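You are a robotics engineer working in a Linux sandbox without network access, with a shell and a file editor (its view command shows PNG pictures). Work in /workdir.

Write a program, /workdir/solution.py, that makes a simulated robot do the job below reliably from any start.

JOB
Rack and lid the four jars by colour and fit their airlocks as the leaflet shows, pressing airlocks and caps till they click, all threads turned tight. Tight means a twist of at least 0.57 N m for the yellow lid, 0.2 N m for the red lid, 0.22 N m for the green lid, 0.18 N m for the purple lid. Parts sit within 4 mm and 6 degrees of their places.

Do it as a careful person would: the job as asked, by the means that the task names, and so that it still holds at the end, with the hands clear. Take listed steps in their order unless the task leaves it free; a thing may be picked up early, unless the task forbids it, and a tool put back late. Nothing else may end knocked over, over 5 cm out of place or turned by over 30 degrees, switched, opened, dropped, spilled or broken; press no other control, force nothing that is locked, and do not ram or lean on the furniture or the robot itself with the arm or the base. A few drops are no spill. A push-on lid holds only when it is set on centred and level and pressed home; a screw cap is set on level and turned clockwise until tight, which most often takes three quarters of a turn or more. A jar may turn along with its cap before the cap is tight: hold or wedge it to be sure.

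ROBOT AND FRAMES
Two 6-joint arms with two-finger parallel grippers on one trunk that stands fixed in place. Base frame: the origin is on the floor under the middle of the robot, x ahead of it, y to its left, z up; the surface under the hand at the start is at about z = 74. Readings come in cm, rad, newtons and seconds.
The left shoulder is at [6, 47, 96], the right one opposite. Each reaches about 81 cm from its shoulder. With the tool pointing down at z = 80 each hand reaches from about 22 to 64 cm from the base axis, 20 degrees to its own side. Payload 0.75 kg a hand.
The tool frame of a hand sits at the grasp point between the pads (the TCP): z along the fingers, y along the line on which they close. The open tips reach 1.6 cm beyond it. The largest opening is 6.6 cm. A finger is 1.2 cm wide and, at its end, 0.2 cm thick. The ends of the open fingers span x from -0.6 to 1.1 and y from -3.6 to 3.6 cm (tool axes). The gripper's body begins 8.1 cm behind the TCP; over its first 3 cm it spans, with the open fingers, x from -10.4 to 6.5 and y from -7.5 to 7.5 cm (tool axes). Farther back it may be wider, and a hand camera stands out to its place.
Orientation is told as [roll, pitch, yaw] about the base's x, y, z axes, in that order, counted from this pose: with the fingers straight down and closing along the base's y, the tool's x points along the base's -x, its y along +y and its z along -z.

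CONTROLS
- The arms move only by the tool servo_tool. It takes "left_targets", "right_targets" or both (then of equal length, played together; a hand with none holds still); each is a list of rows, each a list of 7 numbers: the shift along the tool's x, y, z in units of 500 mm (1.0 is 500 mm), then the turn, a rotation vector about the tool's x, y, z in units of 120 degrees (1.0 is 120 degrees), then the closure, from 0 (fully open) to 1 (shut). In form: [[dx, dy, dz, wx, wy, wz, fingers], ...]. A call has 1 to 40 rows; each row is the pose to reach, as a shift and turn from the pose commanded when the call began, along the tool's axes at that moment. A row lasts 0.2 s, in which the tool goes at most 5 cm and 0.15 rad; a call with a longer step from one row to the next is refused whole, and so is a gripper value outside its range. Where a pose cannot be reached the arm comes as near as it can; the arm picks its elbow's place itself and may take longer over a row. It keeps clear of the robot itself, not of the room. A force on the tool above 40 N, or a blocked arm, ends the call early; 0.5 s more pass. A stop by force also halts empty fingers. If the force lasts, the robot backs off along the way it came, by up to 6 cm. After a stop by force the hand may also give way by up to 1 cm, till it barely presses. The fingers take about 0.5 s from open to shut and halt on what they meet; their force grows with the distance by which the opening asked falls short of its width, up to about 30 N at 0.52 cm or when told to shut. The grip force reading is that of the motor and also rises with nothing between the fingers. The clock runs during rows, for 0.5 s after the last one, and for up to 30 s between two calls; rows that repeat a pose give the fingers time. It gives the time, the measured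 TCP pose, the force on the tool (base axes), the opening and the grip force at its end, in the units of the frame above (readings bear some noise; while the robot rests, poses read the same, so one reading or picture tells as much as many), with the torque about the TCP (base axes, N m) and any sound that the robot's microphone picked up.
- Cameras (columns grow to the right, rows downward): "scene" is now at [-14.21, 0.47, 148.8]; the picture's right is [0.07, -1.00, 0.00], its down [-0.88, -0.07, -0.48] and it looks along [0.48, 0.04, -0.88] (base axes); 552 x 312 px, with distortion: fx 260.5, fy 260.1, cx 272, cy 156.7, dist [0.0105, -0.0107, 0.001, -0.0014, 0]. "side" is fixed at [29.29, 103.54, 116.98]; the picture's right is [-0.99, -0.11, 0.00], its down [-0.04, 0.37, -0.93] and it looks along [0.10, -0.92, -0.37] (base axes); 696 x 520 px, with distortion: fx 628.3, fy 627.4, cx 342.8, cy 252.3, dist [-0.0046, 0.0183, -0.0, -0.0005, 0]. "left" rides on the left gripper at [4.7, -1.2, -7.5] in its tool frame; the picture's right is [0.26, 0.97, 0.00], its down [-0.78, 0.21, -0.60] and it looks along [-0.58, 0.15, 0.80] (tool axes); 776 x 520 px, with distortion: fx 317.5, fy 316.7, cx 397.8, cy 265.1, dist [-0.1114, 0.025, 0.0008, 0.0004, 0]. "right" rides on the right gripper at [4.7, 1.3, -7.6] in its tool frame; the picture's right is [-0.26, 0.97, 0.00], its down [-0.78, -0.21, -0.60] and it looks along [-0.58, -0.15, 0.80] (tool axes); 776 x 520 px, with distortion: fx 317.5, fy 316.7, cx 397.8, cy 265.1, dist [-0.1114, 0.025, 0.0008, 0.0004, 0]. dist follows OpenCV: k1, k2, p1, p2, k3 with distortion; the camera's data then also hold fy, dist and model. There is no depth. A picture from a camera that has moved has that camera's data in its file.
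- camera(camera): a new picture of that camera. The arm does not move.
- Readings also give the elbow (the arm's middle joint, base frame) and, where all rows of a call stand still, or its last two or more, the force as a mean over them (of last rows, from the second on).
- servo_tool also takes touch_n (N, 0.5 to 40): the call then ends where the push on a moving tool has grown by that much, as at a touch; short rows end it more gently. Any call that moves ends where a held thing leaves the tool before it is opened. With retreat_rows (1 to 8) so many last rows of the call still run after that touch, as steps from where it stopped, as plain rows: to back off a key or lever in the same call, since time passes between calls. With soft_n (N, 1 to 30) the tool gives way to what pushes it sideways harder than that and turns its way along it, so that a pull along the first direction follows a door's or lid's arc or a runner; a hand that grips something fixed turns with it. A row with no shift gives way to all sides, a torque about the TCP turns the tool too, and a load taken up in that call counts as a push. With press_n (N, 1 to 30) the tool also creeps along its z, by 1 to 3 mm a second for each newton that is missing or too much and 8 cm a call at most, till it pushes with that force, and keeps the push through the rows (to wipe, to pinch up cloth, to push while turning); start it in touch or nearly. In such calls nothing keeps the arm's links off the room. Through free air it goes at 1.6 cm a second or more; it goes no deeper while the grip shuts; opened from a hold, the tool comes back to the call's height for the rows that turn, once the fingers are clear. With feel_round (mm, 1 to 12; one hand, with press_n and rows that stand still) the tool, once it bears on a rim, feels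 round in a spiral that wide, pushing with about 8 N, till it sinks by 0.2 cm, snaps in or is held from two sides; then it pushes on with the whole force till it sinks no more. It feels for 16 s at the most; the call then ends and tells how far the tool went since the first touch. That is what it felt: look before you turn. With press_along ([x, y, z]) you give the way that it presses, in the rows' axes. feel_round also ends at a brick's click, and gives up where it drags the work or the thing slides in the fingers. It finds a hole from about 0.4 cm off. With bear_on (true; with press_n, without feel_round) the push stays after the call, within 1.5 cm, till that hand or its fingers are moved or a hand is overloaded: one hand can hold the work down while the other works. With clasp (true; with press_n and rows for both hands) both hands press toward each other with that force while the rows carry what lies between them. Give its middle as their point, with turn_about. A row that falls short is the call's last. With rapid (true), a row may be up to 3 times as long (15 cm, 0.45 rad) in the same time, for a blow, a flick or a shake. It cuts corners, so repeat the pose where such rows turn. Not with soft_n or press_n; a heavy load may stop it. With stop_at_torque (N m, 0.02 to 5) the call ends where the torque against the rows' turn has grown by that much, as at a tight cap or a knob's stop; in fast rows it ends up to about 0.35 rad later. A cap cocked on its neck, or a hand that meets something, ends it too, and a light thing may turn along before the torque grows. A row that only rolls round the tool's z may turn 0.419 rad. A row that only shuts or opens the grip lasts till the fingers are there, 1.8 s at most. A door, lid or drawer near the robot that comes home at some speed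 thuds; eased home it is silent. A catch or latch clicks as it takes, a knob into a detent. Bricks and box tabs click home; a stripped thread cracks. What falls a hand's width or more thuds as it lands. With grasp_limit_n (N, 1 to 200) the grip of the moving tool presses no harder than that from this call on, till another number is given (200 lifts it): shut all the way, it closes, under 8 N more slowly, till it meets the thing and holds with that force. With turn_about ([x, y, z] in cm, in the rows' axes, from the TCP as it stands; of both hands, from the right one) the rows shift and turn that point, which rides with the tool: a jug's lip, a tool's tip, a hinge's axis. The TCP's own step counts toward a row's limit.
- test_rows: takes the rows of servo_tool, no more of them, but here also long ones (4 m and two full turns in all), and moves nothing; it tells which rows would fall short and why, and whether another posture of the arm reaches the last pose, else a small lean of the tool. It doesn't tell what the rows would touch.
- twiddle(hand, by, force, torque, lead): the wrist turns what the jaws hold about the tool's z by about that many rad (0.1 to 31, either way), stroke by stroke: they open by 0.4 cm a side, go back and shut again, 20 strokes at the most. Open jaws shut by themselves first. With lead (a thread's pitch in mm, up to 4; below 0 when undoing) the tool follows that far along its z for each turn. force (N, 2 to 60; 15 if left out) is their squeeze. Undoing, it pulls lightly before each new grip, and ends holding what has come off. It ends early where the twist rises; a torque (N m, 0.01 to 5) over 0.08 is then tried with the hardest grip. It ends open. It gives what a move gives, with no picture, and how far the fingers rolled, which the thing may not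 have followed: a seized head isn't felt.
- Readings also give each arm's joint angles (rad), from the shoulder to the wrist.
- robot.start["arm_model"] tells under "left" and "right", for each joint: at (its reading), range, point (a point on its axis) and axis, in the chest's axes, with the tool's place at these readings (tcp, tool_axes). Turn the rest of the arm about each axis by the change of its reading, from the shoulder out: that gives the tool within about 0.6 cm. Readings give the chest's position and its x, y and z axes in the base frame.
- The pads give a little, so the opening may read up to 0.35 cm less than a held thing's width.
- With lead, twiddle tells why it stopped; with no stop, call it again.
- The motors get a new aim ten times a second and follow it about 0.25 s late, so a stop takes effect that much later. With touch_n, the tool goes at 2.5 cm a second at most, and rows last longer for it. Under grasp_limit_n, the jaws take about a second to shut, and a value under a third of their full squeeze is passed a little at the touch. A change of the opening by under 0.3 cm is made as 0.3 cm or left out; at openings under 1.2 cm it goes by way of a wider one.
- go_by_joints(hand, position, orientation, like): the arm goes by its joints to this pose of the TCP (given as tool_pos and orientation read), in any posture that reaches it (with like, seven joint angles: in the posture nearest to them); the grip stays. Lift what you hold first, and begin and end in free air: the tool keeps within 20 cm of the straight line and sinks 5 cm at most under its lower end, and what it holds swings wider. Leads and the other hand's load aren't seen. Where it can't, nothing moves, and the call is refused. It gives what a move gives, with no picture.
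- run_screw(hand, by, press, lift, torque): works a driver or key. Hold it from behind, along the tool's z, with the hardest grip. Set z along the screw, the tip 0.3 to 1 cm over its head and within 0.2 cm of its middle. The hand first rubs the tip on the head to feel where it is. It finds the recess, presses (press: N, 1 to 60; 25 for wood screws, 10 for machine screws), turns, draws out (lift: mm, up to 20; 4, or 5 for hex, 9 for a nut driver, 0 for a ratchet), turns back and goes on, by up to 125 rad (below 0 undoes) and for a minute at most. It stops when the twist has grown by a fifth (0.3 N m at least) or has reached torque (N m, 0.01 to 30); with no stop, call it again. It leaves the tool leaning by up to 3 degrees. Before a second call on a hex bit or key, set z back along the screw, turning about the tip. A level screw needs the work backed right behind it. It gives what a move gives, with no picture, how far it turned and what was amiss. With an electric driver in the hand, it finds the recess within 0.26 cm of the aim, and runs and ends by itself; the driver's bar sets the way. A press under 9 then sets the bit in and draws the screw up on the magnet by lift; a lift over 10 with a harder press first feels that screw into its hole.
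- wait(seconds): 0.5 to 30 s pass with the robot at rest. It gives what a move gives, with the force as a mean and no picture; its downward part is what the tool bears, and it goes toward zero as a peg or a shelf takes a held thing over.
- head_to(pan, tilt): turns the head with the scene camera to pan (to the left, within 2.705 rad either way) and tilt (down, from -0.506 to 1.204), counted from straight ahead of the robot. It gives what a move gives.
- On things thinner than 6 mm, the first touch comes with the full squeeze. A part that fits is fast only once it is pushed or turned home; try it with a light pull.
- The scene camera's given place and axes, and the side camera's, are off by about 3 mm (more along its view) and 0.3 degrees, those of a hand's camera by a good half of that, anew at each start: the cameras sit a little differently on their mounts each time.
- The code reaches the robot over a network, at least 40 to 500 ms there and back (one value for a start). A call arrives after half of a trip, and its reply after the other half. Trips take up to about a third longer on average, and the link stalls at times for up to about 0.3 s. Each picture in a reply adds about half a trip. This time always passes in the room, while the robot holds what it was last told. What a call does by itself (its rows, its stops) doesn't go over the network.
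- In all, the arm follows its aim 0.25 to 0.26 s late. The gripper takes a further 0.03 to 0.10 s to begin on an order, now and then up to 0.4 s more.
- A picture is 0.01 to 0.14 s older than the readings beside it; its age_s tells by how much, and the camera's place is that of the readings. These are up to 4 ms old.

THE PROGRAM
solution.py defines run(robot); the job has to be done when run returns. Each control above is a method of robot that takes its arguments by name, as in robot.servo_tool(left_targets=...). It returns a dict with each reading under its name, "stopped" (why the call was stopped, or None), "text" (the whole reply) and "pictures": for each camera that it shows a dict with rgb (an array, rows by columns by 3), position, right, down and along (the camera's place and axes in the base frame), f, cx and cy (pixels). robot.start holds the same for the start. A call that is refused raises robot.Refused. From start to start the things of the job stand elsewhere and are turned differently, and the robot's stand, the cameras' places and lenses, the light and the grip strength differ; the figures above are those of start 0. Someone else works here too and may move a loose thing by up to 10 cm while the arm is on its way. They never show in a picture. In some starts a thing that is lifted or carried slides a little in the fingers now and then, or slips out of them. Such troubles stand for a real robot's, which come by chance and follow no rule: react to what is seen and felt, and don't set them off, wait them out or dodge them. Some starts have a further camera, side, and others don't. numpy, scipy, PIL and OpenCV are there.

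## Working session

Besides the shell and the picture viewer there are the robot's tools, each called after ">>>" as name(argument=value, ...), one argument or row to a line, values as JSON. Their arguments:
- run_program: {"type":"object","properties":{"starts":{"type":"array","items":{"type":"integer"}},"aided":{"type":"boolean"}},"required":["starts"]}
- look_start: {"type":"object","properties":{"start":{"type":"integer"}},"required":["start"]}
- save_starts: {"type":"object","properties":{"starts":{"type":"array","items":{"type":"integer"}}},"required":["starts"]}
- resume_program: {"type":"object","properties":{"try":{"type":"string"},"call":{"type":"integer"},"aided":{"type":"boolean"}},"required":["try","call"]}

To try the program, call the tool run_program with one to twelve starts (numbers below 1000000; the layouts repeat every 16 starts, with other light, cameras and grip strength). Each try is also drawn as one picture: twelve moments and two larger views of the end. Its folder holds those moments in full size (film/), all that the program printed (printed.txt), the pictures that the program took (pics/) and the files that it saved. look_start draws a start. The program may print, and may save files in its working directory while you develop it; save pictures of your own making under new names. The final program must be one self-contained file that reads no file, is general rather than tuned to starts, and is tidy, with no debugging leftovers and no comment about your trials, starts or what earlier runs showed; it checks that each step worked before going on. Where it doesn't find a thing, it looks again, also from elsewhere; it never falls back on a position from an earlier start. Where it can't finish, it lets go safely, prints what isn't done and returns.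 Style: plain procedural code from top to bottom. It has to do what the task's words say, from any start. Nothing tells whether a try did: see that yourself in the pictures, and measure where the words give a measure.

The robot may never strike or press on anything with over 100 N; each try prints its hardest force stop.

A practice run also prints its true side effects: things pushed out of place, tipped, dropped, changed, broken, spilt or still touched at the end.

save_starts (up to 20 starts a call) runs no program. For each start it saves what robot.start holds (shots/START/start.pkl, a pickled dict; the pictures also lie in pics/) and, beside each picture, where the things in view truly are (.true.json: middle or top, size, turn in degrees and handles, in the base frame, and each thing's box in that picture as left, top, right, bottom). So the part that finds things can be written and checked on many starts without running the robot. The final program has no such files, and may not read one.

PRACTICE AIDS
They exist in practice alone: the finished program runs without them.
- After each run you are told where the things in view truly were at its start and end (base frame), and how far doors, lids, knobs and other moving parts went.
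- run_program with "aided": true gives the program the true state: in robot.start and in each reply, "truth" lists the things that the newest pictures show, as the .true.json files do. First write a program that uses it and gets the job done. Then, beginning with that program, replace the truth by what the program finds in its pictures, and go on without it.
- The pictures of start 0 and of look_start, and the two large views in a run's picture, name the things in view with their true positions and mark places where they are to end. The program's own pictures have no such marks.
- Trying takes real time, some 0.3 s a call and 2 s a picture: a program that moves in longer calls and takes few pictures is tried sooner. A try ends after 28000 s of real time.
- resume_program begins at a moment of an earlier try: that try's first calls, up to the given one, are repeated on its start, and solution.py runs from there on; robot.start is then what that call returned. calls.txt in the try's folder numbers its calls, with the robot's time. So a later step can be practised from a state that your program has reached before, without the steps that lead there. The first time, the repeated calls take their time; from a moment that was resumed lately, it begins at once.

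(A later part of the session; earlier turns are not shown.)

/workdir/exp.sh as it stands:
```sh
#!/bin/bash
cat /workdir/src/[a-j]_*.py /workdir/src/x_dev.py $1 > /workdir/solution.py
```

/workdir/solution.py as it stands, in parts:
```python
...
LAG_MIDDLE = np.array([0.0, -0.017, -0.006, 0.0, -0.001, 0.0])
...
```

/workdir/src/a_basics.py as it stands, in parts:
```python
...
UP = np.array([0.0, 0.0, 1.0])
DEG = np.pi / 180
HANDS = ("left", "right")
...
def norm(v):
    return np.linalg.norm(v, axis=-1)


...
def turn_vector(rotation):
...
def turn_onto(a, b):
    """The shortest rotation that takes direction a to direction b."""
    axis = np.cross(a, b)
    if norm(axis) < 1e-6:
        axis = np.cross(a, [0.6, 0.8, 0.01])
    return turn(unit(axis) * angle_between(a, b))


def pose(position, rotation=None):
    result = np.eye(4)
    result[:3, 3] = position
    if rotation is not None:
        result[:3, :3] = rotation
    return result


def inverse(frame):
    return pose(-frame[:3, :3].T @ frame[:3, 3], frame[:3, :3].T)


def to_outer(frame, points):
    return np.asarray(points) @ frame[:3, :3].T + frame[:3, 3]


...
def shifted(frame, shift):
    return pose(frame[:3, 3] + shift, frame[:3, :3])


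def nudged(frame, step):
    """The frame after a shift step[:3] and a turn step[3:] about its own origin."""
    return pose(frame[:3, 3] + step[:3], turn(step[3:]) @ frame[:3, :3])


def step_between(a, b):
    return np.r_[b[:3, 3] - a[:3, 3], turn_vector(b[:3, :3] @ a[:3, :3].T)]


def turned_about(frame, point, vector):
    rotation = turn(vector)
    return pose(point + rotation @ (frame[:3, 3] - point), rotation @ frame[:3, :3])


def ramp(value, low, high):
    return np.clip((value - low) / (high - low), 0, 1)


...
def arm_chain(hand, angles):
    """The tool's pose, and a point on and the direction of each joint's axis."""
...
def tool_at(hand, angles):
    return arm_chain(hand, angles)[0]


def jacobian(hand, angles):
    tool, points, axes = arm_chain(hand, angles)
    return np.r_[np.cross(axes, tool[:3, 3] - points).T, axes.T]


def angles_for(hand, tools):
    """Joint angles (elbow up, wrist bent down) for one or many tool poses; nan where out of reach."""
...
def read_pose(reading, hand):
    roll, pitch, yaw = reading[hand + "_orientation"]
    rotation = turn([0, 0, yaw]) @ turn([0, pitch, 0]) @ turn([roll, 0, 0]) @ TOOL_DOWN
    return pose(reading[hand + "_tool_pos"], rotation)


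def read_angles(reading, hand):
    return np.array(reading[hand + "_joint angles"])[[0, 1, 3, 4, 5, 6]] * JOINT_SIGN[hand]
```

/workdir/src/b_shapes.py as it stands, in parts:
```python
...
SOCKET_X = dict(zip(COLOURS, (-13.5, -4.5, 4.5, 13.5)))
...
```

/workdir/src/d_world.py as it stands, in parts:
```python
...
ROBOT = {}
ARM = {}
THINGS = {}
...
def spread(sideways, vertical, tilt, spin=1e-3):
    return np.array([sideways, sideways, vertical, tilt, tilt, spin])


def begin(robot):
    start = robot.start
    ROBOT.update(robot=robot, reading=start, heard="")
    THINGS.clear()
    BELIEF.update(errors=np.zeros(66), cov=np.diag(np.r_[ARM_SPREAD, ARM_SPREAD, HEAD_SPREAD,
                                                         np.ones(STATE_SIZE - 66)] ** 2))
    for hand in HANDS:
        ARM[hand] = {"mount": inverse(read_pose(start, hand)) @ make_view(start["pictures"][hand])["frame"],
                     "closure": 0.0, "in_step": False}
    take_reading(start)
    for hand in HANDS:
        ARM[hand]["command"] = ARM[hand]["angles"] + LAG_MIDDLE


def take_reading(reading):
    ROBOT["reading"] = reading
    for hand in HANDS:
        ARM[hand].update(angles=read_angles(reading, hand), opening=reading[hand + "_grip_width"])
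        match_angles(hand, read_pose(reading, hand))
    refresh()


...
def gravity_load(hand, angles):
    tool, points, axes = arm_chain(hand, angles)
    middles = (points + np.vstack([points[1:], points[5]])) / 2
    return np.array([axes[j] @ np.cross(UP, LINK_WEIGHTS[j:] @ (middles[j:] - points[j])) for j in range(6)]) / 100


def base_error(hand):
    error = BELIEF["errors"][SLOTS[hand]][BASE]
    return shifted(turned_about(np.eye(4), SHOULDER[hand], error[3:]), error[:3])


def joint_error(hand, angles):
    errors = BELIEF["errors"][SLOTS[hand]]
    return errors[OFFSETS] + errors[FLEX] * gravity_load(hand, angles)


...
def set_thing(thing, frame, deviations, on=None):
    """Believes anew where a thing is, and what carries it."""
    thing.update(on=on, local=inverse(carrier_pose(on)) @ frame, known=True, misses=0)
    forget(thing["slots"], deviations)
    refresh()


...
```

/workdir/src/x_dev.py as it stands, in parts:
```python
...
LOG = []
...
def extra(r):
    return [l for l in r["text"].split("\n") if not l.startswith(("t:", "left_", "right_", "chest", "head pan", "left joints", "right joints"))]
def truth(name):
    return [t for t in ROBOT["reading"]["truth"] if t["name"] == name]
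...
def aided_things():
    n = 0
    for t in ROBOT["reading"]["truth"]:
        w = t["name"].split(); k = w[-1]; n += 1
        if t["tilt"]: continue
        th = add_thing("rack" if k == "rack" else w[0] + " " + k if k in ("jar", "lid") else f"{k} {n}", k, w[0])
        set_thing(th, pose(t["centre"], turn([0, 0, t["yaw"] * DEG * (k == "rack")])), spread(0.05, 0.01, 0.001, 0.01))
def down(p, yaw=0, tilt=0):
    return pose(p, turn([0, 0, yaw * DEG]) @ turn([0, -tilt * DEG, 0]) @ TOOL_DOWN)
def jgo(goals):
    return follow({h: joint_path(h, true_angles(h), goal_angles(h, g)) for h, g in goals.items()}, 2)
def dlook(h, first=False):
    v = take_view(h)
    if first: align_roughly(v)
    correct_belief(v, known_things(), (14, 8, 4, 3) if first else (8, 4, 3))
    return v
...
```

```bash
cd /workdir && cat > t11.py <<'E'
from dev import *
from scipy.optimize import least_squares
np.set_printoptions(precision=2)
import os
if not os.path.exists('v/lag.pkl'):
    D={}
    for s in (0,7,9):
        L=pickle.load(open(f'runs/004_start{s}/log.pkl','rb'))
        for h in HANDS:
            D[s,h]=[(l[2][h],read_angles(l[1],h),read_pose(l[1],h),np.array(l[1][h+'_ft_force']),np.array(l[1][h+'_wrist_torque'])) for l in L if l[0]=='move' and 'out of reach' not in l[1]['text']]
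        del L
    pickle.dump(D,open('v/lag.pkl','wb'))
D=pickle.load(open('v/lag.pkl','rb'))
print(type(D[0,'left'][0][0]),D[0,'left'][0][0])
for (s,h),d in D.items():
    C=np.array([pose(*c[0]) if not isinstance(c[0],np.ndarray) else c[0] for c in d]); Q=angles_for(h,np.array([c[2] for c in d]))
    T=[];G=[]
    for c,q in zip(d,Q):
        tool,P,A=arm_chain(h,q); T.append(np.cross(A,P[4]-P)@c[3]/100+A@c[4]); G.append(gravity_load(h,q))
    T=np.array(T);G=np.array(G)
    def res(x): return (angles_for(h,nudged(np.eye(4),x[:6])@C)-Q)*1000+T*x[6:12]-G*x[12:18]
    f=least_squares(lambda x:np.nan_to_num(res(x)).ravel(),np.zeros(18),loss='soft_l1',f_scale=2,x_scale=[1]*3+[.01]*3+[5]*12)
    print(s,h,len(d),'kp',1000/f.x[6:12],'sag',f.x[13:17],'rms',np.nanmedian(abs(res(f.x)),0)*1.48,'\n     tau',np.percentile(T,10,0),np.percentile(T,90,0),'G',G.mean(0))
    if s==0 and h=='left':
        for t,g,r in zip(T,G,res(f.x)): print(t,g[1:3],r)
E
python3 t11.py
```

```text
<class 'tuple'> (array([ 28.,  50., 105.]), array([[-1.,  0.,  0.],
       [ 0.,  1.,  0.],
       [ 0.,  0., -1.]]))
0 left 67 kp [142.73 145.37 266.4   77.34 102.33  42.12] sag [-1.49 -1.7  -7.42 -9.98] rms [2.39 3.82 4.2  3.74 3.15 4.25] 
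     tau [-0.43 -1.9  -1.65 -0.14 -0.37 -0.1 ] [0.49 2.87 2.15 0.14 0.37 0.09] G [ 0.    5.75  3.98 -0.01  0.05  0.  ]
[-0.04  2.22 -1.42 -0.07  0.33 -0.06] [2.57 4.28] [ 0.9   3.28  0.21  1.48  1.13 -2.35]
[ 0.46 -0.97  0.99 -0.08  0.35 -0.01] [6.57 4.02] [  3.2   16.48 -19.11   3.14   4.71   0.76]
[-0.37 -1.9  -1.56 -0.06 -0.38 -0.05] [6.57 4.  ] [ 0.1   7.14 -5.11 -2.82 -5.02 -0.52]
[ 0.35 -1.88  1.11  0.13  0.23  0.04] [6.61 3.98] [-1.24  4.23 -0.79  0.66 -6.68 -1.33]
[-0.32  1.36  1.98  0.1  -0.38 -0.02] [6.39 3.76] [ 0.38  0.25 -4.47 -0.92  5.91  1.16]
[-0.19 -0.95  1.76  0.13  0.34  0.07] [6.44 3.81] [-1.11 -0.22 -2.46  2.93 -0.8  -3.8 ]
[ 0.64 -1.42 -0.48  0.14  0.19 -0.06] [6.44 3.81] [ 0.1  -2.51 -2.13  0.6  -3.88  3.03]
[ 0.61 -2.19  1.88 -0.16 -0.38 -0.01] [7.32 3.88] [ 1.61 -9.88  1.61 -2.58  1.84  1.82]
[ 0.06 -0.98 -1.3   0.12 -0.28 -0.02] [7.32 3.87] [-0.94 -6.69  0.94 -2.69 -0.05  0.15]
[ 0.4  -0.24 -1.42 -0.16 -0.37 -0.01] [7.29 3.84] [-1.32 -3.37 -0.23  0.29  4.51  1.53]
[-0.43  3.34 -1.52  0.14  0.36  0.1 ] [6.27 3.66] [ 3.38 -3.96 10.42  0.49 -6.51  1.82]
[-0.15  3.18 -0.61  0.16  0.34  0.07] [6.26 3.66] [ 1.57 -1.89  5.6   0.97  1.86 -3.61]
[ 0.31  3.01 -1.23  0.12  0.21  0.01] [6.23 3.7 ] [-4.08 -1.7   1.65  4.79  0.74 -6.77]
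[ 0.18  2.9  -1.43  0.08  0.38  0.05] [4.98 4.09] [-12.17   1.     1.92  11.91  -0.82 -17.04]
[ 0.38  1.45  1.65 -0.13 -0.29 -0.11] [4.99 4.1 ] [ 0.15 -2.86 -2.55 -5.81  5.34  1.81]
[ 0.03  2.21  2.15  0.17 -0.34  0.14] [4.99 4.09] [-2.83 -4.13  5.55 -6.75 -1.97  2.87]
[-0.2   1.76 -1.58 -0.14 -0.22 -0.11] [4.26 3.7 ] [ 1.67 -1.38 -7.18  0.35  7.1  -1.32]
[-0.07  1.54  2.13  0.12 -0.19  0.05] [4.28 3.71] [-1.61  0.26 -3.88 -2.85  3.6   5.72]
[-0.45  2.38 -1.6   0.09 -0.15  0.02] [4.19 3.71] [-0.32  2.34 -6.94 -2.67  9.81  0.82]
[ 0.58 -1.69  2.24 -0.14 -0.34 -0.04] [6.83 4.16] [-3.05 -5.53  5.52  2.02  2.43 -6.27]
[-0.12 -1.45 -1.01  0.16 -0.39  0.08] [6.8  4.11] [-3.65 -5.56  4.25 -1.04  0.85 -0.04]
[ 0.46 -0.23  2.12 -0.13 -0.33 -0.02] [6.83 4.14] [ -0.99 -12.19   9.01   2.89   0.53  -6.28]
[-0.46  2.33 -1.6   0.04  0.39  0.03] [3.61 4.13] [-0.18  6.4   1.62  7.28 -7.21 -7.88]
[-0.17  1.16 -1.81 -0.14  0.33 -0.12] [3.61 4.14] [ 2.49  2.64 -2.96 -0.99  3.63  1.79]
[-0.15  1.11 -1.65  0.12  0.35  0.11] [3.59 4.13] [  4.65   3.21  -1.21 -10.85   1.77  15.08]
[ 0.04 -1.51  2.08  0.11 -0.35  0.02] [5.8 4.1] [-2.83  4.16 -1.57  1.17 -0.33  2.11]
[-0.   -0.58  2.25 -0.12 -0.36 -0.08] [5.8 4.1] [ 0.94  4.96  0.21  2.38 -1.59 -3.43]
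[ 0.19  1.14  0.89 -0.13 -0.34 -0.06] [5.8 4.1] [ 5.17  2.58 -1.01 -3.69 -2.15  5.42]
[-0.28 -1.45 -0.19 -0.09 -0.37  0.03] [5.92 3.73] [ 2.3  -0.1   4.64  0.91 -4.75 -2.76]
[-0.28  0.93 -1.42 -0.13  0.2  -0.06] [5.92 3.74] [ 1.25 -0.71  2.84  2.51 -4.12 -1.2 ]
[-0.61  2.69  1.82 -0.09 -0.21  0.01] [5.93 3.74] [-1.13 -3.1   4.08  0.54 -1.86 -2.08]
[ 0.26  2.38 -1.79  0.11  0.35  0.08] [4.15 3.91] [-0.82  6.25 -2.74 -9.33 -3.77 10.84]
[-0.13  2.84 -1.27  0.06  0.38  0.04] [4.13 3.93] [ 0.89  5.42 -0.98 -2.83 -1.24 -0.78]
[-0.49  1.59  1.92  0.15 -0.14  0.14] [4.15 3.95] [-4.03  1.68 -1.62  4.45 -1.7  -4.98]
[-0.15 -1.93  2.01 -0.07 -0.36 -0.  ] [5.69 4.19] [ 0.4  -2.32  0.63  2.17 -1.6  -5.55]
[ 0.55 -1.39  2.14 -0.12 -0.14 -0.04] [5.75 4.18] [-0.26  6.4  -2.88  0.    4.78 -1.26]
[-0.17 -1.47  2.33  0.15 -0.34  0.12] [5.78 4.17] [-0.37 -0.46  6.23  3.74 -3.84 -3.83]
[ 0.42 -1.53  2.09  0.14 -0.37  0.08] [6.08 4.15] [-0.64 -0.22  3.86 -4.27 -5.09  7.88]
[ 0.35 -1.62  2.15  0.11 -0.34  0.02] [6.11 4.15] [-4.16  0.76 -0.16  0.56  2.13 -2.86]
[-0.22 -1.77  1.98 -0.14 -0.31 -0.09] [6.24 4.08] [ 0.71 -3.41  2.9  -0.44  0.49 -1.84]
[-0.11  2.39 -1.58 -0.14  0.39 -0.1 ] [3.64 3.74] [ 1.56  2.16 -4.37 -1.68  6.98  2.93]
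[-0.43 -0.02  0.24  0.12  0.33  0.04] [3.64 3.74] [-3.97  1.26 -4.56  0.94  8.46  3.76]
[ 0.1   2.29  2.36 -0.1   0.38 -0.05] [3.69 3.87] [ 6.04  2.34 -1.55 -3.    1.85  2.99]
[ 0.31 -1.92  2.12  0.07 -0.36  0.01] [8.41 3.88] [  1.13   7.26 -17.43   0.14   9.31   0.71]
[ 0.45 -1.99 -1.65  0.14  0.36 -0.02] [8.44 3.85] [ -0.73   2.69 -10.21   0.31   5.45  -2.31]
[ 0.52 -2.17 -1.57 -0.11  0.35  0.01] [8.46 3.85] [-1.34 -1.5  -4.39  4.08  0.81 -3.52]
[-0.56  2.72 -1.78  0.12  0.4   0.07] [4.4  4.22] [-2.61 -1.25  2.23  4.33 -0.36 -1.32]
[-0.12  2.79 -1.66  0.16 -0.05  0.12] [4.28 4.13] [ 1.32  2.9  -2.61 -1.24  8.44  5.62]
[-0.4  -0.35  2.07  0.14  0.33  0.1 ] [4.29 4.14] [-0.29  0.7  -0.63 -2.7   0.06  0.32]
[ 0.79 -1.74  2.19 -0.08 -0.36  0.01] [8.25 4.1 ] [ 2.24  2.16 -2.74  2.53  1.21  2.98]
[ 0.05  0.2  -1.28  0.11 -0.14 -0.02] [8.23 4.07] [ 6.33  4.57  1.46 -0.45  0.23  1.05]
[-0.03 -1.9   0.26 -0.12 -0.35 -0.01] [8.22 4.04] [-1.38 -3.38  4.56 -2.26 -2.94  6.59]
[-0.25  2.94 -1.7  -0.13  0.35 -0.09] [5.25 4.14] [-0.83 -2.45 -0.61 -1.35  2.39 -2.05]
[ 0.41  2.91 -1.4  -0.06  0.07 -0.04] [5.23 4.13] [-3.77 -2.17  3.83  5.42 -0.21 -7.5 ]
[-0.12  1.09  1.22  0.11 -0.34  0.03] [5.22 4.11] [-4.97 -6.22  7.47 -0.35 -3.2  -2.5 ]
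[ 0.06 -1.73  1.64  0.11 -0.27  0.06] [6.57 4.09] [ 2.65  2.09 -0.69 -2.74  2.48  5.83]
[-0.15 -1.75  2.16 -0.17 -0.35 -0.09] [6.63 4.09] [ 5.03  2.34 -1.7   5.95  1.51 -1.65]
[-0.12 -2.07 -0.12  0.02 -0.2   0.  ] [6.68 4.06] [ 3.59 -1.65  2.9   4.57 -5.25  3.16]
[-0.16 -1.85  1.54 -0.17 -0.33 -0.11] [6.69 3.87] [ 4.36 -2.83  0.45 -2.81 -0.67  5.28]
[-0.32 -1.7  -0.96  0.13  0.23  0.  ] [6.72 3.86] [ 3.07 -3.34  5.35 -0.17 -3.22  6.  ]
[ 0.44 -1.61 -1.71 -0.09  0.35 -0.05] [6.72 3.73] [ 3.48  1.45  2.84 -1.08  0.26  5.14]
[ 0.17  3.25 -1.55  0.11  0.33  0.06] [6.47 3.9 ] [-6.56  2.39 -4.04  0.63  0.16 -2.27]
[-0.14  0.52 -1.67 -0.13  0.37 -0.1 ] [6.44 3.88] [ -3.14   2.02  -1.     2.71  -2.1  -10.58]
[-0.63 -1.66 -1.57  0.14 -0.23  0.09] [6.42 3.81] [-5.37  5.91 -7.46  5.96  4.29 -6.44]
[-0.28  2.35 -1.56  0.11  0.34  0.06] [3.92 4.22] [-0.78 -2.37  3.71  3.79 -1.43  0.34]
[ 0.53  1.91  0.01 -0.16 -0.37 -0.13] [3.89 4.2 ] [ 1.67 -4.64  6.39 -3.23 -1.56  2.71]
[-0.37  2.42 -1.55  0.1  -0.06  0.05] [3.81 4.17] [ 1.54 -0.99  1.91 -0.92  0.56  5.83]
0 right 67 kp [158.68 152.01 362.97  43.07 150.84  28.22] sag [-1.79 -1.35 -3.94 -7.9 ] rms [2.85 4.54 4.95 2.3  3.73 4.38] 
     tau [-0.51 -1.77 -1.29 -0.1  -0.34 -0.06] [0.48 2.98 1.82 0.11 0.32 0.07] G [0.   6.88 4.07 0.   0.04 0.  ]
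7 left 67 kp [172.18 143.36 261.56  79.55 137.32  15.99] sag [-2.04 -1.45 -8.38 -9.51] rms [3.35 3.73 4.03 2.46 4.06 4.57] 
     tau [-0.39 -2.12 -1.63 -0.11 -0.44 -0.08] [0.46 3.31 1.81 0.1  0.44 0.06] G [0.   7.38 4.09 0.03 0.02 0.  ]
7 right 67 kp [258.78 135.15 296.38  47.16 114.21  35.25] sag [ -2.39  -1.2  -12.13  -1.8 ] rms [2.37 3.37 3.44 2.45 4.34 5.03] 
     tau [-0.45 -2.03 -1.69 -0.13 -0.42 -0.06] [0.34 2.9  1.95 0.13 0.43 0.07] G [ 0.    7.33  4.05 -0.06  0.01  0.  ]
9 left 67 kp [209.97 133.43 308.49  41.42  87.29  50.7 ] sag [-2.59 -1.13 -4.84 -4.25] rms [3.51 4.12 4.12 3.   4.   5.73] 
     tau [-0.47 -2.03 -1.71 -0.11 -0.33 -0.05] [0.46 2.82 1.96 0.11 0.33 0.06] G [0.   5.57 4.   0.06 0.04 0.  ]
9 right 67 kp [211.86 147.85 290.4   52.79 276.83  35.26] sag [-1.9  -1.79 -8.04 -9.07] rms [3.83 3.96 5.09 2.59 3.66 4.53] 
     tau [-0.49 -2.06 -1.5  -0.13 -0.32 -0.06] [0.43 2.84 1.83 0.12 0.31 0.07] G [ 0.    6.93  4.03 -0.07 -0.04  0.  ]
```

```bash
cd /workdir && cat > src/f_motion.py <<'E'


# ---------------------------------------------------------------- moving
# The joints are soft springs with friction. Their torques tell how far each lags behind its command,
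# so commands are led ahead by what friction and a wanted push will take.

STIFFNESS = np.array([180.0, 143.0, 280.0, 55.0, 110.0, 30.0])
FRICTION = np.array([0.42, 2.35, 1.75, 0.12, 0.35, 0.07])
UNBORNE = np.array([0.0, 0.45, 0.15, 0.0, 0.0, 0.0])
SAG = np.array([0.0, 0.002, 0.0015, 0.008, 0.008, 0.0])
FULL_OPENING = 6.6


def goal_angles(hand, tools):
    """The true joint angles at which the hand truly has these poses."""
    return angles_for(hand, inverse(base_error(hand)) @ tools)


def motor_torques(hand):
    _, points, axes = arm_chain(hand, ARM[hand]["angles"])
    reading = ROBOT["reading"]
    return -np.cross(axes, points[4] - points) @ reading[hand + "_ft_force"] / 100 - axes @ reading[hand + "_wrist_torque"]


def command_for(hand, angles, torques):
    return tool_at(hand, angles + torques / STIFFNESS - SAG * gravity_load(hand, angles))


def commands_along(hand, path, pushes):
    """Commanded poses that lead the soft arm along true joint angles while it pushes down so hard."""
    last = ARM[hand]["angles"]
    side = np.clip((motor_torques(hand) + UNBORNE) / FRICTION, -1, 1) * (ARM[hand]["push"] == 0)
    commands = []
    for angles, push in zip(path, pushes):
        motor = angles - joint_error(hand, angles)
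        side = np.clip(side + (motor - last) / 0.0015, -1, 1)
        torques = side * FRICTION * ARM[hand].get("ff", 1) - UNBORNE - push * jacobian(hand, angles)[2] / 100
        commands.append(command_for(hand, motor, torques))
        last = motor
    ARM[hand]["push"] = pushes[-1]
    return commands


def send_rows(hand_steps, **options):
    """One servo call; steps are poses relative to the present command, for one hand or both."""
    targets = {hand + "_targets": [[float(v) for v in (*step[:3, 3] / 50, *turn_vector(step[:3, :3]) / (120 * DEG),
                                                       ARM[hand]["closure"])] for step in steps]
               for hand, steps in hand_steps.items()}
    reading = ROBOT["robot"].servo_tool(**targets, **options)
    ROBOT["heard"] += reading["text"]
    take_reading(reading)
    return reading


def follow(paths, rest=1, push=0.0, **options):
    """Leads the hands along paths of true joint angles. False if the move was stopped."""
    count = max(len(path) for path in paths.values()) + rest
    paths = {hand: np.array(list(path) + [path[-1]] * (count - len(path))) for hand, path in paths.items()}
    for rows in np.array_split(np.arange(count), -(-count // 25)):
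        steps = {}
        for hand, path in paths.items():
            start = inverse(command_for(hand, ARM[hand]["angles"], motor_torques(hand)))
            pushes = ARM[hand]["push"] + (push - ARM[hand]["push"]) * ramp(np.arange(len(rows)), -1, min(3, len(rows) - 1))
            steps[hand] = [start @ command for command in commands_along(hand, path[rows], pushes)]
        if send_rows(steps, **options)["stopped"]:
            for hand in HANDS:
                ARM[hand]["push"] = 0.0
            return False
    return True


def line_poses(start, end, speed):
    """Poses along a straight line at about this many cm a second."""
    step = step_between(start, end)
    count = int(max(norm(step[:3]) / (0.2 * speed), norm(step[3:]) / min(0.1, 0.025 * speed))) + 1
    return np.array([nudged(start, step * (i + 1) / count) for i in range(count)])


def go_straight(hand, goal, speed=10.0, rest=1, **options):
    return follow({hand: goal_angles(hand, line_poses(ARM[hand]["tool"], goal, speed))}, rest, **options)


def settle(hand, goal, within=0.08, tries=4):
    """Repeats small corrections till the hand rests at the goal."""
    for _ in range(tries):
        miss = step_between(ARM[hand]["tool"], goal)
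        if norm(miss[:3] * [1, 1, 0.5]) < within and norm(miss[3:]) < 0.15 * within:
            break
        go_straight(hand, goal, 3.0)


def set_opening(hand, opening, **options):
    ARM[hand]["closure"] = float(np.clip(1 - opening / FULL_OPENING, 0, 1))
    return send_rows({hand: [np.eye(4)]}, **options)


def joint_path(hand, start, end, speed=17.0):
    probes = [tool_at(hand, start + (end - start) * s) for s in np.linspace(0, 1, 7)]
    steps = np.array([step_between(a, b) for a, b in zip(probes, probes[1:])])
    count = int(6 * max(norm(steps[:, :3]).max() / (0.2 * speed), norm(steps[:, 3:]).max() / 0.1)) + 1
    return [start + (end - start) * s for s in np.r_[0.3, 1:count + 1] / count]
E
python3 - <<'E'
import re
p='/workdir/src/d_world.py';s=open(p).read()
s=s.replace('"closure": 0.0, "in_step": False}','"closure": 0.0, "push": 0.0}').replace('''    for hand in HANDS:
        ARM[hand]["command"] = ARM[hand]["angles"] + LAG_MIDDLE
''','')
open(p,'w').write(s)
p='/workdir/src/x_dev.py';s=open(p).read()
s+='''import os
START = int(os.getcwd().split("start")[-1].split("_")[0]) if "start" in os.getcwd() else -1
def calib(robot):
    begin(robot); aided_things()
    dlook("left", True); dlook("right", True)
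    for a, b in ((down([33, 30, 95], -70, 20), down([36, -12, 95], 70, 20)), (down([40, 38, 95], 50, 0), down([42, -15, 96], -50, 0)), (down([40, 27, 94], -10, 0), down([38, -8, 94], 10, 0))):
        jgo({"left": a, "right": b}); dlook("left", True); dlook("right", True)
def tool_for(thing, p):
    return pose(p, turn_onto(thing["pose"][:3, 2], UP) @ thing["pose"][:3, :3]) @ inverse(thing["local"])
def cmd(h): return command_for(h, ARM[h]["angles"], motor_torques(h))
'''
open(p,'w').write(s)
E
cat > ex/e2.py <<'E'
def experiment(robot):
    print(os.getcwd(), START)
    begin(robot); h = "left"
    jgo({h: down([42, 25, 112])})
    for d in (0, .03, .2, 1.0):
        for k in range(7):
            a = cmd(h); b = ARM[h]["tool"]
            send_rows({h: [pose([0, 0, d])] * 2})
            print(d, "cmd", step_between(a @ pose([0, 0, d]), cmd(h)) * [10, 10, 10, 1e3, 1e3, 1e3], "tool", step_between(b, ARM[h]["tool"])[:3] * 10, motor_torques(h))
    for k in range(8):
        g = down([42 + k, 25, 102 - .5 * k]); jgo({h: shifted(g, 3 * UP)})
        out = []
        for z in (1.5, .8, .5, .2, 0):
            go_straight(h, shifted(g, z * UP), 3); out.append(step_between(shifted(g, z * UP), ARM[h]["tool"])[:3] * 10)
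        print(*np.round(out, 1))
    for k in range(8):
        go_straight(h, g, 3); print(step_between(g, ARM[h]["tool"])[:3] * 10, motor_torques(h))
E
./exp.sh ex/e2.py
```

```text
(no output)
```

>>> run_program(
  starts=[0],
  aided=true,
)

```text
start 0: the program ran to its end; ended at 115 s after 85 calls; force stops 0; side effects: none; picture: runs/006_start0/film.png
truly, at the start (base frame, cm): jar rack middle [41.4, 13.1, 75.8], turned -85.0 degrees; yellow banded jar middle [48.4, 37.2, 80.5], turned -90.0 degrees; blue float middle [42.7, -20.2, 76.7], turned 79.0 degrees; red banded jar middle [49.5, 55.4, 80.5], turned -96.0 degrees; blue float middle [37.7, -18.7, 76.7], turned -24.0 degrees; green banded jar middle [39.6, 52.8, 80.5], turned -90.0 degrees; blue float middle [27.3, -10.5, 76.7], turned 173.0 degrees; purple banded jar middle [48.4, 45.0, 80.5], turned -90.0 degrees; blue float middle [42.5, -29.2, 76.7], turned -116.0 degrees; yellow lid middle [30.8, 45.0, 75.9], turned -90.0 degrees; clear airlock middle [48.1, -12.3, 79.8], turned -90.0 degrees; white dust cap middle [34.1, -12.3, 75.6], turned -90.0 degrees; red lid middle [39.6, 37.2, 75.9], turned -90.0 degrees; clear airlock middle [61.0, -22.1, 75.6], turned 172.0 degrees; white dust cap middle [29.6, -18.1, 75.6], turned -90.0 degrees; green lid middle [30.8, 37.2, 75.9], turned -90.0 degrees
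truly, at the end (base frame, cm): jar rack middle [41.4, 13.1, 75.8], turned -85.0 degrees; yellow banded jar middle [48.4, 37.2, 80.5], turned -90.0 degrees; blue float middle [42.7, -20.2, 76.7], turned 79.0 degrees; red banded jar middle [49.5, 55.4, 80.5], turned -96.0 degrees; blue float middle [37.7, -18.7, 76.7], turned -24.0 degrees; green banded jar middle [39.6, 52.8, 80.5], turned -90.0 degrees; blue float middle [27.3, -10.5, 76.7], turned 173.0 degrees; purple banded jar middle [48.4, 45.0, 80.5], turned -90.0 degrees; blue float middle [42.5, -29.2, 76.7], turned -116.0 degrees; yellow lid middle [30.8, 45.0, 75.9], turned -90.0 degrees; clear airlock middle [48.1, -12.3, 79.8], turned -90.0 degrees; white dust cap middle [34.1, -12.3, 75.6], turned -90.0 degrees; red lid middle [39.6, 37.2, 75.9], turned -90.0 degrees; clear airlock middle [61.0, -22.1, 75.6], turned 172.0 degrees; white dust cap middle [29.6, -18.1, 75.6], turned -90.0 degrees; green lid middle [30.8, 37.2, 75.9], turned -90.0 degrees
.36 -0.03]
0.2 cmd [ 0.64  0.69  0.5  -2.28 -3.78  2.  ] tool [ 0.5 -0.2 -3.2] [-0.18 -3.19  0.81  0.12 -0.37 -0.06]
0.2 cmd [-0.26 -0.45 -1.04  1.33  2.29 -3.4 ] tool [ 0.2 -0.3 -3.2] [-0.27 -3.38  1.23  0.07 -0.39 -0.01]
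0.2 cmd [ 0.73 -0.09 -2.68  4.09  8.24  0.51] tool [-0.  -0.1 -2. ] [-0.12 -2.6   1.61  0.09 -0.32 -0.  ]
0.2 cmd [-0.21  0.68  0.93 -0.94 -1.89  2.79] tool [-0.1  0.2 -2. ] [ 0.01 -2.9   1.55  0.1  -0.3  -0.06]
0.2 cmd [-0.44  0.74  2.22 -3.13 -7.84  0.43] tool [-0.3  0.1 -2.1] [ 0.19 -3.59  1.22  0.12 -0.38 -0.04]
0.2 cmd [-0.11 -1.55  0.02 -0.22 -0.   -4.41] tool [ 0.6 -0.3 -2.1] [-0.41 -3.56  1.08  0.1  -0.35 -0.01]
1.0 cmd [-0.57  0.8   1.35 -0.5  -1.87  1.22] tool [-0.7  0.2 -9.4] [-0.21 -3.81  1.02  0.13 -0.34 -0.01]
1.0 cmd [ 0.79 -0.19 -2.24  2.57  7.18  0.29] tool [ 0.2 -0.1 -9.9] [-0.05 -3.15  1.41  0.1  -0.37 -0.  ]
1.0 cmd [-1.58  0.93  1.62 -2.61 -3.63  3.05] tool [ -1.3   0.9 -10.1] [-0.08 -3.67  1.14  0.09 -0.36 -0.04]
1.0 cmd [-0.53 -1.1  -0.35 -0.57 -1.63 -3.28] tool [  0.1  -0.1 -10.4] [-0.53 -3.72  1.24  0.05 -0.35 -0.02]
1.0 cmd [ 0.96 -0.22 -1.13  0.42  1.91  0.45] tool [ 0.2 -0.6 -9.5] [-0.27 -3.18  1.32  0.08 -0.38 -0.02]
1.0 cmd [ 0.77 -1.4  -1.53  1.29  2.48 -1.61] tool [ 0.7 -0.8 -8.8] [-0.43 -2.31  1.52  0.05 -0.33 -0.03]
1.0 cmd [ 0.43  0.59  3.3  -1.8  -6.09  1.91] tool [-0.2 -0.1 -8.2] [-0.09 -2.62  0.99  0.08 -0.37 -0.03]
[-0.7 -0.4  2.7] [-0.4 -0.3 -2.7] [ 0.4  0.4 -3.2] [ 0.1  0.1 -0.1] [-0.1 -0.1 -0.2]
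[ 0.9  0.2 -0.3] [-0.5  0.2 -0.9] [ 0.5 -0.3 -0.7] [ 0.7  1.1 -0.3] [ 1.2 -0.8 -2.5]
[ 0.2 -0.1  2.3] [ 0.8  0.8 -2.1] [ 0.  -0.2 -3.9] [-0.4 -0.6 -0.8] [ 0.  -0.7 -1.6]
[1.3 0.2 0.7] [-1.  -1.3 -1.7] [-0.7 -0.5 -0.1] [-0.8  0.4 -0.5] [ 0.5  0.2 -1.4]
[ 0.1 -0.1 -0.9] [-0.7  0.4 -0.7] [-0.3  0.3 -0.8] [-0.2  0.4 -1.8] [0.2 0.  0.1]
[ 0.4 -0.3  1.4] [ 0.5 -0.2 -2.5] [ 0.6 -0.4  0.3] [-0.1  0.2 -1.9] [-0.3  0.5 -0.6]
[1.2 0.9 0.8] [-0.7  0.4 -2. ] [-0.5  0.1  1. ] [-0.2 -0.2 -0.6] [-0.3 -0.5  0.1]
[ 0.8 -0.1 -0.7] [ 0.5 -0.3  1.8] [-0.5 -0.1 -3.2] [-0.2 -0.4 -0.7] [-0.5  0.1 -0.3]
[1.  0.8 0. ] [-0.04 -2.59  0.39  0.09 -0.36 -0.06]
[ 0.2 -0.3 -0.1] [-0.21 -2.95  1.14 -0.13  0.2   0.02]
[-0.8  0.2  1.6] [-0.12  1.34 -1.99 -0.04  0.33 -0.02]
[ 0.8 -0.8 -1. ] [ 0.18  1.99  1.6  -0.08 -0.35  0.02]
[-0.6  0.2 -3.6] [ 0.1  -2.07  1.34  0.1   0.32  0.01]
[0.3 0.7 1. ] [-0.14 -1.8  -1.86  0.12  0.37 -0.05]
[ 0.3  0.2 -0.6] [-0.61 -3.42  1.02 -0.1   0.03 -0.02]
[ 0.2  0.1 -0.3] [ 0.05 -2.07 -0.36 -0.09  0.35 -0.03]
```

```bash
cd /workdir && head -32 runs/006_start0/printed.txt
```

```text
/workdir/runs/006_start0 0
0 cmd [ 0.27 -1.16 -2.82  3.55  5.74 -2.56] tool [-0.2  0.2  0.1] [ 0.09 -3.16  0.97 -0.13  0.27  0.08]
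0 cmd [ 0.91 -0.59 -0.4   0.93  1.06 -0.08] tool [0.2 0.2 0.4] [-0.06 -2.52 -0.04 -0.12  0.33  0.06]
0 cmd [-0.33  0.63  1.84 -2.6  -3.46  1.51] tool [-0.1  0.1  0.2] [ 0.12 -2.99 -0.31 -0.14  0.33  0.04]
0 cmd [ 0.04 -0.23 -0.17  0.38  0.04 -1.86] tool [-0.1  0.1  0.2] [ 0.01 -2.86 -0.35 -0.13  0.26  0.08]
0 cmd [ 0.09 -0.1  -1.82  2.79  3.93 -0.36] tool [-0.2  0.4  0. ] [-0.14 -2.34 -0.05 -0.11  0.27  0.07]
0 cmd [ 0.43  1.52  1.35 -3.4  -4.97  4.55] tool [-0.1  0.1  0.2] [ 0.48 -2.69 -0.19 -0.09  0.23  0.04]
0 cmd [-0.05 -0.77 -1.    1.12  2.52 -3.  ] tool [-0.1  0.1  0.2] [ 0.2  -2.29 -0.15 -0.11  0.21  0.08]
0.03 cmd [ 0.12 -0.05 -0.27  1.56  2.22  0.81] tool [-0.1  0.   0.4] [ 0.22 -2.01 -0.01 -0.1   0.24  0.06]
0.03 cmd [ 0.44 -0.06  0.18 -0.25 -0.71  0.82] tool [-0.   0.1  0.2] [ 0.24 -1.88 -0.07 -0.09  0.08  0.04]
0.03 cmd [ 0.1   0.6   1.16 -0.68 -1.67  1.45] tool [-0.   0.1  0.2] [ 0.42 -2.06 -0.21 -0.07  0.08  0.03]
0.03 cmd [ 0.14 -0.11 -1.29  0.85  2.53 -0.75] tool [-0.1  0.1  0.1] [ 0.45 -1.88  0.94 -0.11 -0.22  0.05]
0.03 cmd [-0.06 -0.28  0.15  0.16  0.18 -0.54] tool [ 0.   0.1 -0. ] [ 0.29 -1.79  0.83 -0.11 -0.22  0.04]
0.03 cmd [-0.58  0.72  3.07 -3.35 -6.08  0.32] tool [-0.1  0.1  0. ] [ 0.39 -2.52  0.19 -0.09 -0.18  0.05]
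0.03 cmd [-0.68 -0.85 -1.64  0.43  1.97 -2.61] tool [-0.1  0.1 -0.9] [-0.04 -2.52  1.19 -0.13 -0.36  0.05]
0.2 cmd [ 0.76  0.27 -0.07  6.63 -5.61  3.48] tool [ 1.1  0.4 -2.8] [-0.55 -2.74  1.15  0.12 -0.36 -0.03]
0.2 cmd [ 0.64  0.69  0.5  -2.28 -3.78  2.  ] tool [ 0.5 -0.2 -3.2] [-0.18 -3.19  0.81  0.12 -0.37 -0.06]
0.2 cmd [-0.26 -0.45 -1.04  1.33  2.29 -3.4 ] tool [ 0.2 -0.3 -3.2] [-0.27 -3.38  1.23  0.07 -0.39 -0.01]
0.2 cmd [ 0.73 -0.09 -2.68  4.09  8.24  0.51] tool [-0.  -0.1 -2. ] [-0.12 -2.6   1.61  0.09 -0.32 -0.  ]
0.2 cmd [-0.21  0.68  0.93 -0.94 -1.89  2.79] tool [-0.1  0.2 -2. ] [ 0.01 -2.9   1.55  0.1  -0.3  -0.06]
0.2 cmd [-0.44  0.74  2.22 -3.13 -7.84  0.43] tool [-0.3  0.1 -2.1] [ 0.19 -3.59  1.22  0.12 -0.38 -0.04]
0.2 cmd [-0.11 -1.55  0.02 -0.22 -0.   -4.41] tool [ 0.6 -0.3 -2.1] [-0.41 -3.56  1.08  0.1  -0.35 -0.01]
1.0 cmd [-0.57  0.8   1.35 -0.5  -1.87  1.22] tool [-0.7  0.2 -9.4] [-0.21 -3.81  1.02  0.13 -0.34 -0.01]
1.0 cmd [ 0.79 -0.19 -2.24  2.57  7.18  0.29] tool [ 0.2 -0.1 -9.9] [-0.05 -3.15  1.41  0.1  -0.37 -0.  ]
1.0 cmd [-1.58  0.93  1.62 -2.61 -3.63  3.05] tool [ -1.3   0.9 -10.1] [-0.08 -3.67  1.14  0.09 -0.36 -0.04]
1.0 cmd [-0.53 -1.1  -0.35 -0.57 -1.63 -3.28] tool [  0.1  -0.1 -10.4] [-0.53 -3.72  1.24  0.05 -0.35 -0.02]
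1.0 cmd [ 0.96 -0.22 -1.13  0.42  1.91  0.45] tool [ 0.2 -0.6 -9.5] [-0.27 -3.18  1.32  0.08 -0.38 -0.02]
1.0 cmd [ 0.77 -1.4  -1.53  1.29  2.48 -1.61] tool [ 0.7 -0.8 -8.8] [-0.43 -2.31  1.52  0.05 -0.33 -0.03]
1.0 cmd [ 0.43  0.59  3.3  -1.8  -6.09  1.91] tool [-0.2 -0.1 -8.2] [-0.09 -2.62  0.99  0.08 -0.37 -0.03]
[-0.7 -0.4  2.7] [-0.4 -0.3 -2.7] [ 0.4  0.4 -3.2] [ 0.1  0.1 -0.1] [-0.1 -0.1 -0.2]
[ 0.9  0.2 -0.3] [-0.5  0.2 -0.9] [ 0.5 -0.3 -0.7] [ 0.7  1.1 -0.3] [ 1.2 -0.8 -2.5]
[ 0.2 -0.1  2.3] [ 0.8  0.8 -2.1] [ 0.  -0.2 -3.9] [-0.4 -0.6 -0.8] [ 0.  -0.7 -1.6]
```

```bash
cd /workdir && cat > ex/e3.py <<'E'
def tr(*names): return [(t["centre"], t["yaw"], t["tilt"]) for n in names for t in truth(n)]
def brief(tag, h, *names):
    r = ROBOT["reading"]
    print(len(LOG) - 1, tag, ARM[h]["tool"][:3, 3], "q6 %.2f" % ARM[h]["angles"][5], "F", r[h + "_ft_force"], "T", r[h + "_wrist_torque"], "w", r[h + "_grip_width"], extra(r), *tr(*names))
def fetch(h, th, g, lift):
    jgo({h: shifted(g, (max(g[2, 3] + 4, 92) - g[2, 3]) * UP)}); go_straight(h, shifted(g, 4 * UP)); p = th["pose"][:3, 3].copy(); dlook(h); g = shifted(g, th["pose"][:3, 3] - p)
    go_straight(h, shifted(g, 2.5 * UP), 4); go_straight(h, g, 4); settle(h, g, .12, 2); set_opening(h, 0); set_thing(th, th["pose"], spread(.2, .2, .05), h); brief("grip", h)
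    go_straight(h, shifted(g, lift * UP), 8); dlook(h); print("local", th["local"][:3, 2:].T.ravel())
def lower(h, th, where, zs):
    for z in zs:
        go_straight(h, tool_for(th, where() + z * UP), 4 if z < 2 else 10)
        if z > .6: dlook(h)
    print("  est", th["pose"][:3, 3], "aim", where())
def experiment(robot):
    calib(robot); h = "left"; V = START // 16; col = "yellow" if V % 2 == 0 else "green"
    jgo({"right": down([30, -30, 100], 30)})
    rack = THINGS["rack"]; jar = THINGS[col + " jar"]; N = col + " banded jar"; L = col + " lid"; lid = THINGS[L]
    fetch(h, jar, down(jar["pose"][:3, 3] + [0, 0, 5.6], 0), 14)
    seat = lambda: to_outer(rack["pose"], [SOCKET_X[col], .6, 1.8 + 5.5])
    go_straight(h, tool_for(jar, seat() + 11 * UP), 15); lower(h, jar, seat, (3, 1.2, .4))
    go_straight(h, tool_for(jar, seat() - 2.7 * UP), 3); brief("in", h, N)
    set_opening(h, 6.6); set_thing(jar, pose(seat() - 2.6 * UP), spread(.1, .02, .003), "rack")
    go_straight(h, shifted(ARM[h]["tool"], 4 * UP)); dlook(h); go_straight(h, turned_about(ARM[h]["tool"], seat(), [0, 0, 1.2])); dlook(h); print("jar est", jar["pose"][:3, 3], tr(N))
    g = down(lid["pose"][:3, 3] + [0, 0, 1.1], 60)
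    fetch(h, lid, g, 15)
    top = lambda: to_outer(jar["pose"], [0, 0, 5.5 + .95])
    lower(h, lid, top, (3, 1.2, .5, .1)); brief("over", h, L, N)
    go_straight(h, tool_for(lid, top() - .6 * UP), 2); brief("on", h, L, N)
    axis = top()
    def here():
        return tool_for(lid, np.r_[axis[:2], lid["pose"][2, 3]])
    def spin(by, push, **kw):
        g = here(); n = int(abs(by) / .1) + 1
        follow({h: goal_angles(h, np.array([turned_about(g, axis, [0, 0, -by * (i + 1) / n]) for i in range(n)]))}, 2, push, **kw)
    spin(0, 6); brief("push", h, L, N)
    if V < 2:
        for push in (5, 10, 20, 30):
            while ARM[h]["angles"][5] < 2.3:
                spin(.5, push); brief("turn %d" % push, h, L, N)
            spin(0, 0); set_opening(h, 6.2); brief("open", h, L, N, "jar rack"); robot.camera(camera="side")
            spin(-(ARM[h]["angles"][5] + 2.0), 0); set_opening(h, 0); brief("shut", h, L, N)
    else:
        for tq in (.3, .3, .6, 1.0, 1.5):
            take_reading(robot.twiddle(hand=h, by=7.0, force=25, torque=tq, lead=3)); brief("twiddle %.1f" % tq, h, L, N, "jar rack")
        ARM[h]["push"] = 0
    set_opening(h, 6.6); go_straight(h, shifted(ARM[h]["tool"], 6 * UP)); brief("up", h, L, N); robot.camera(camera="side")
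E
./exp.sh ex/e3.py
```

```text
(no output)
```

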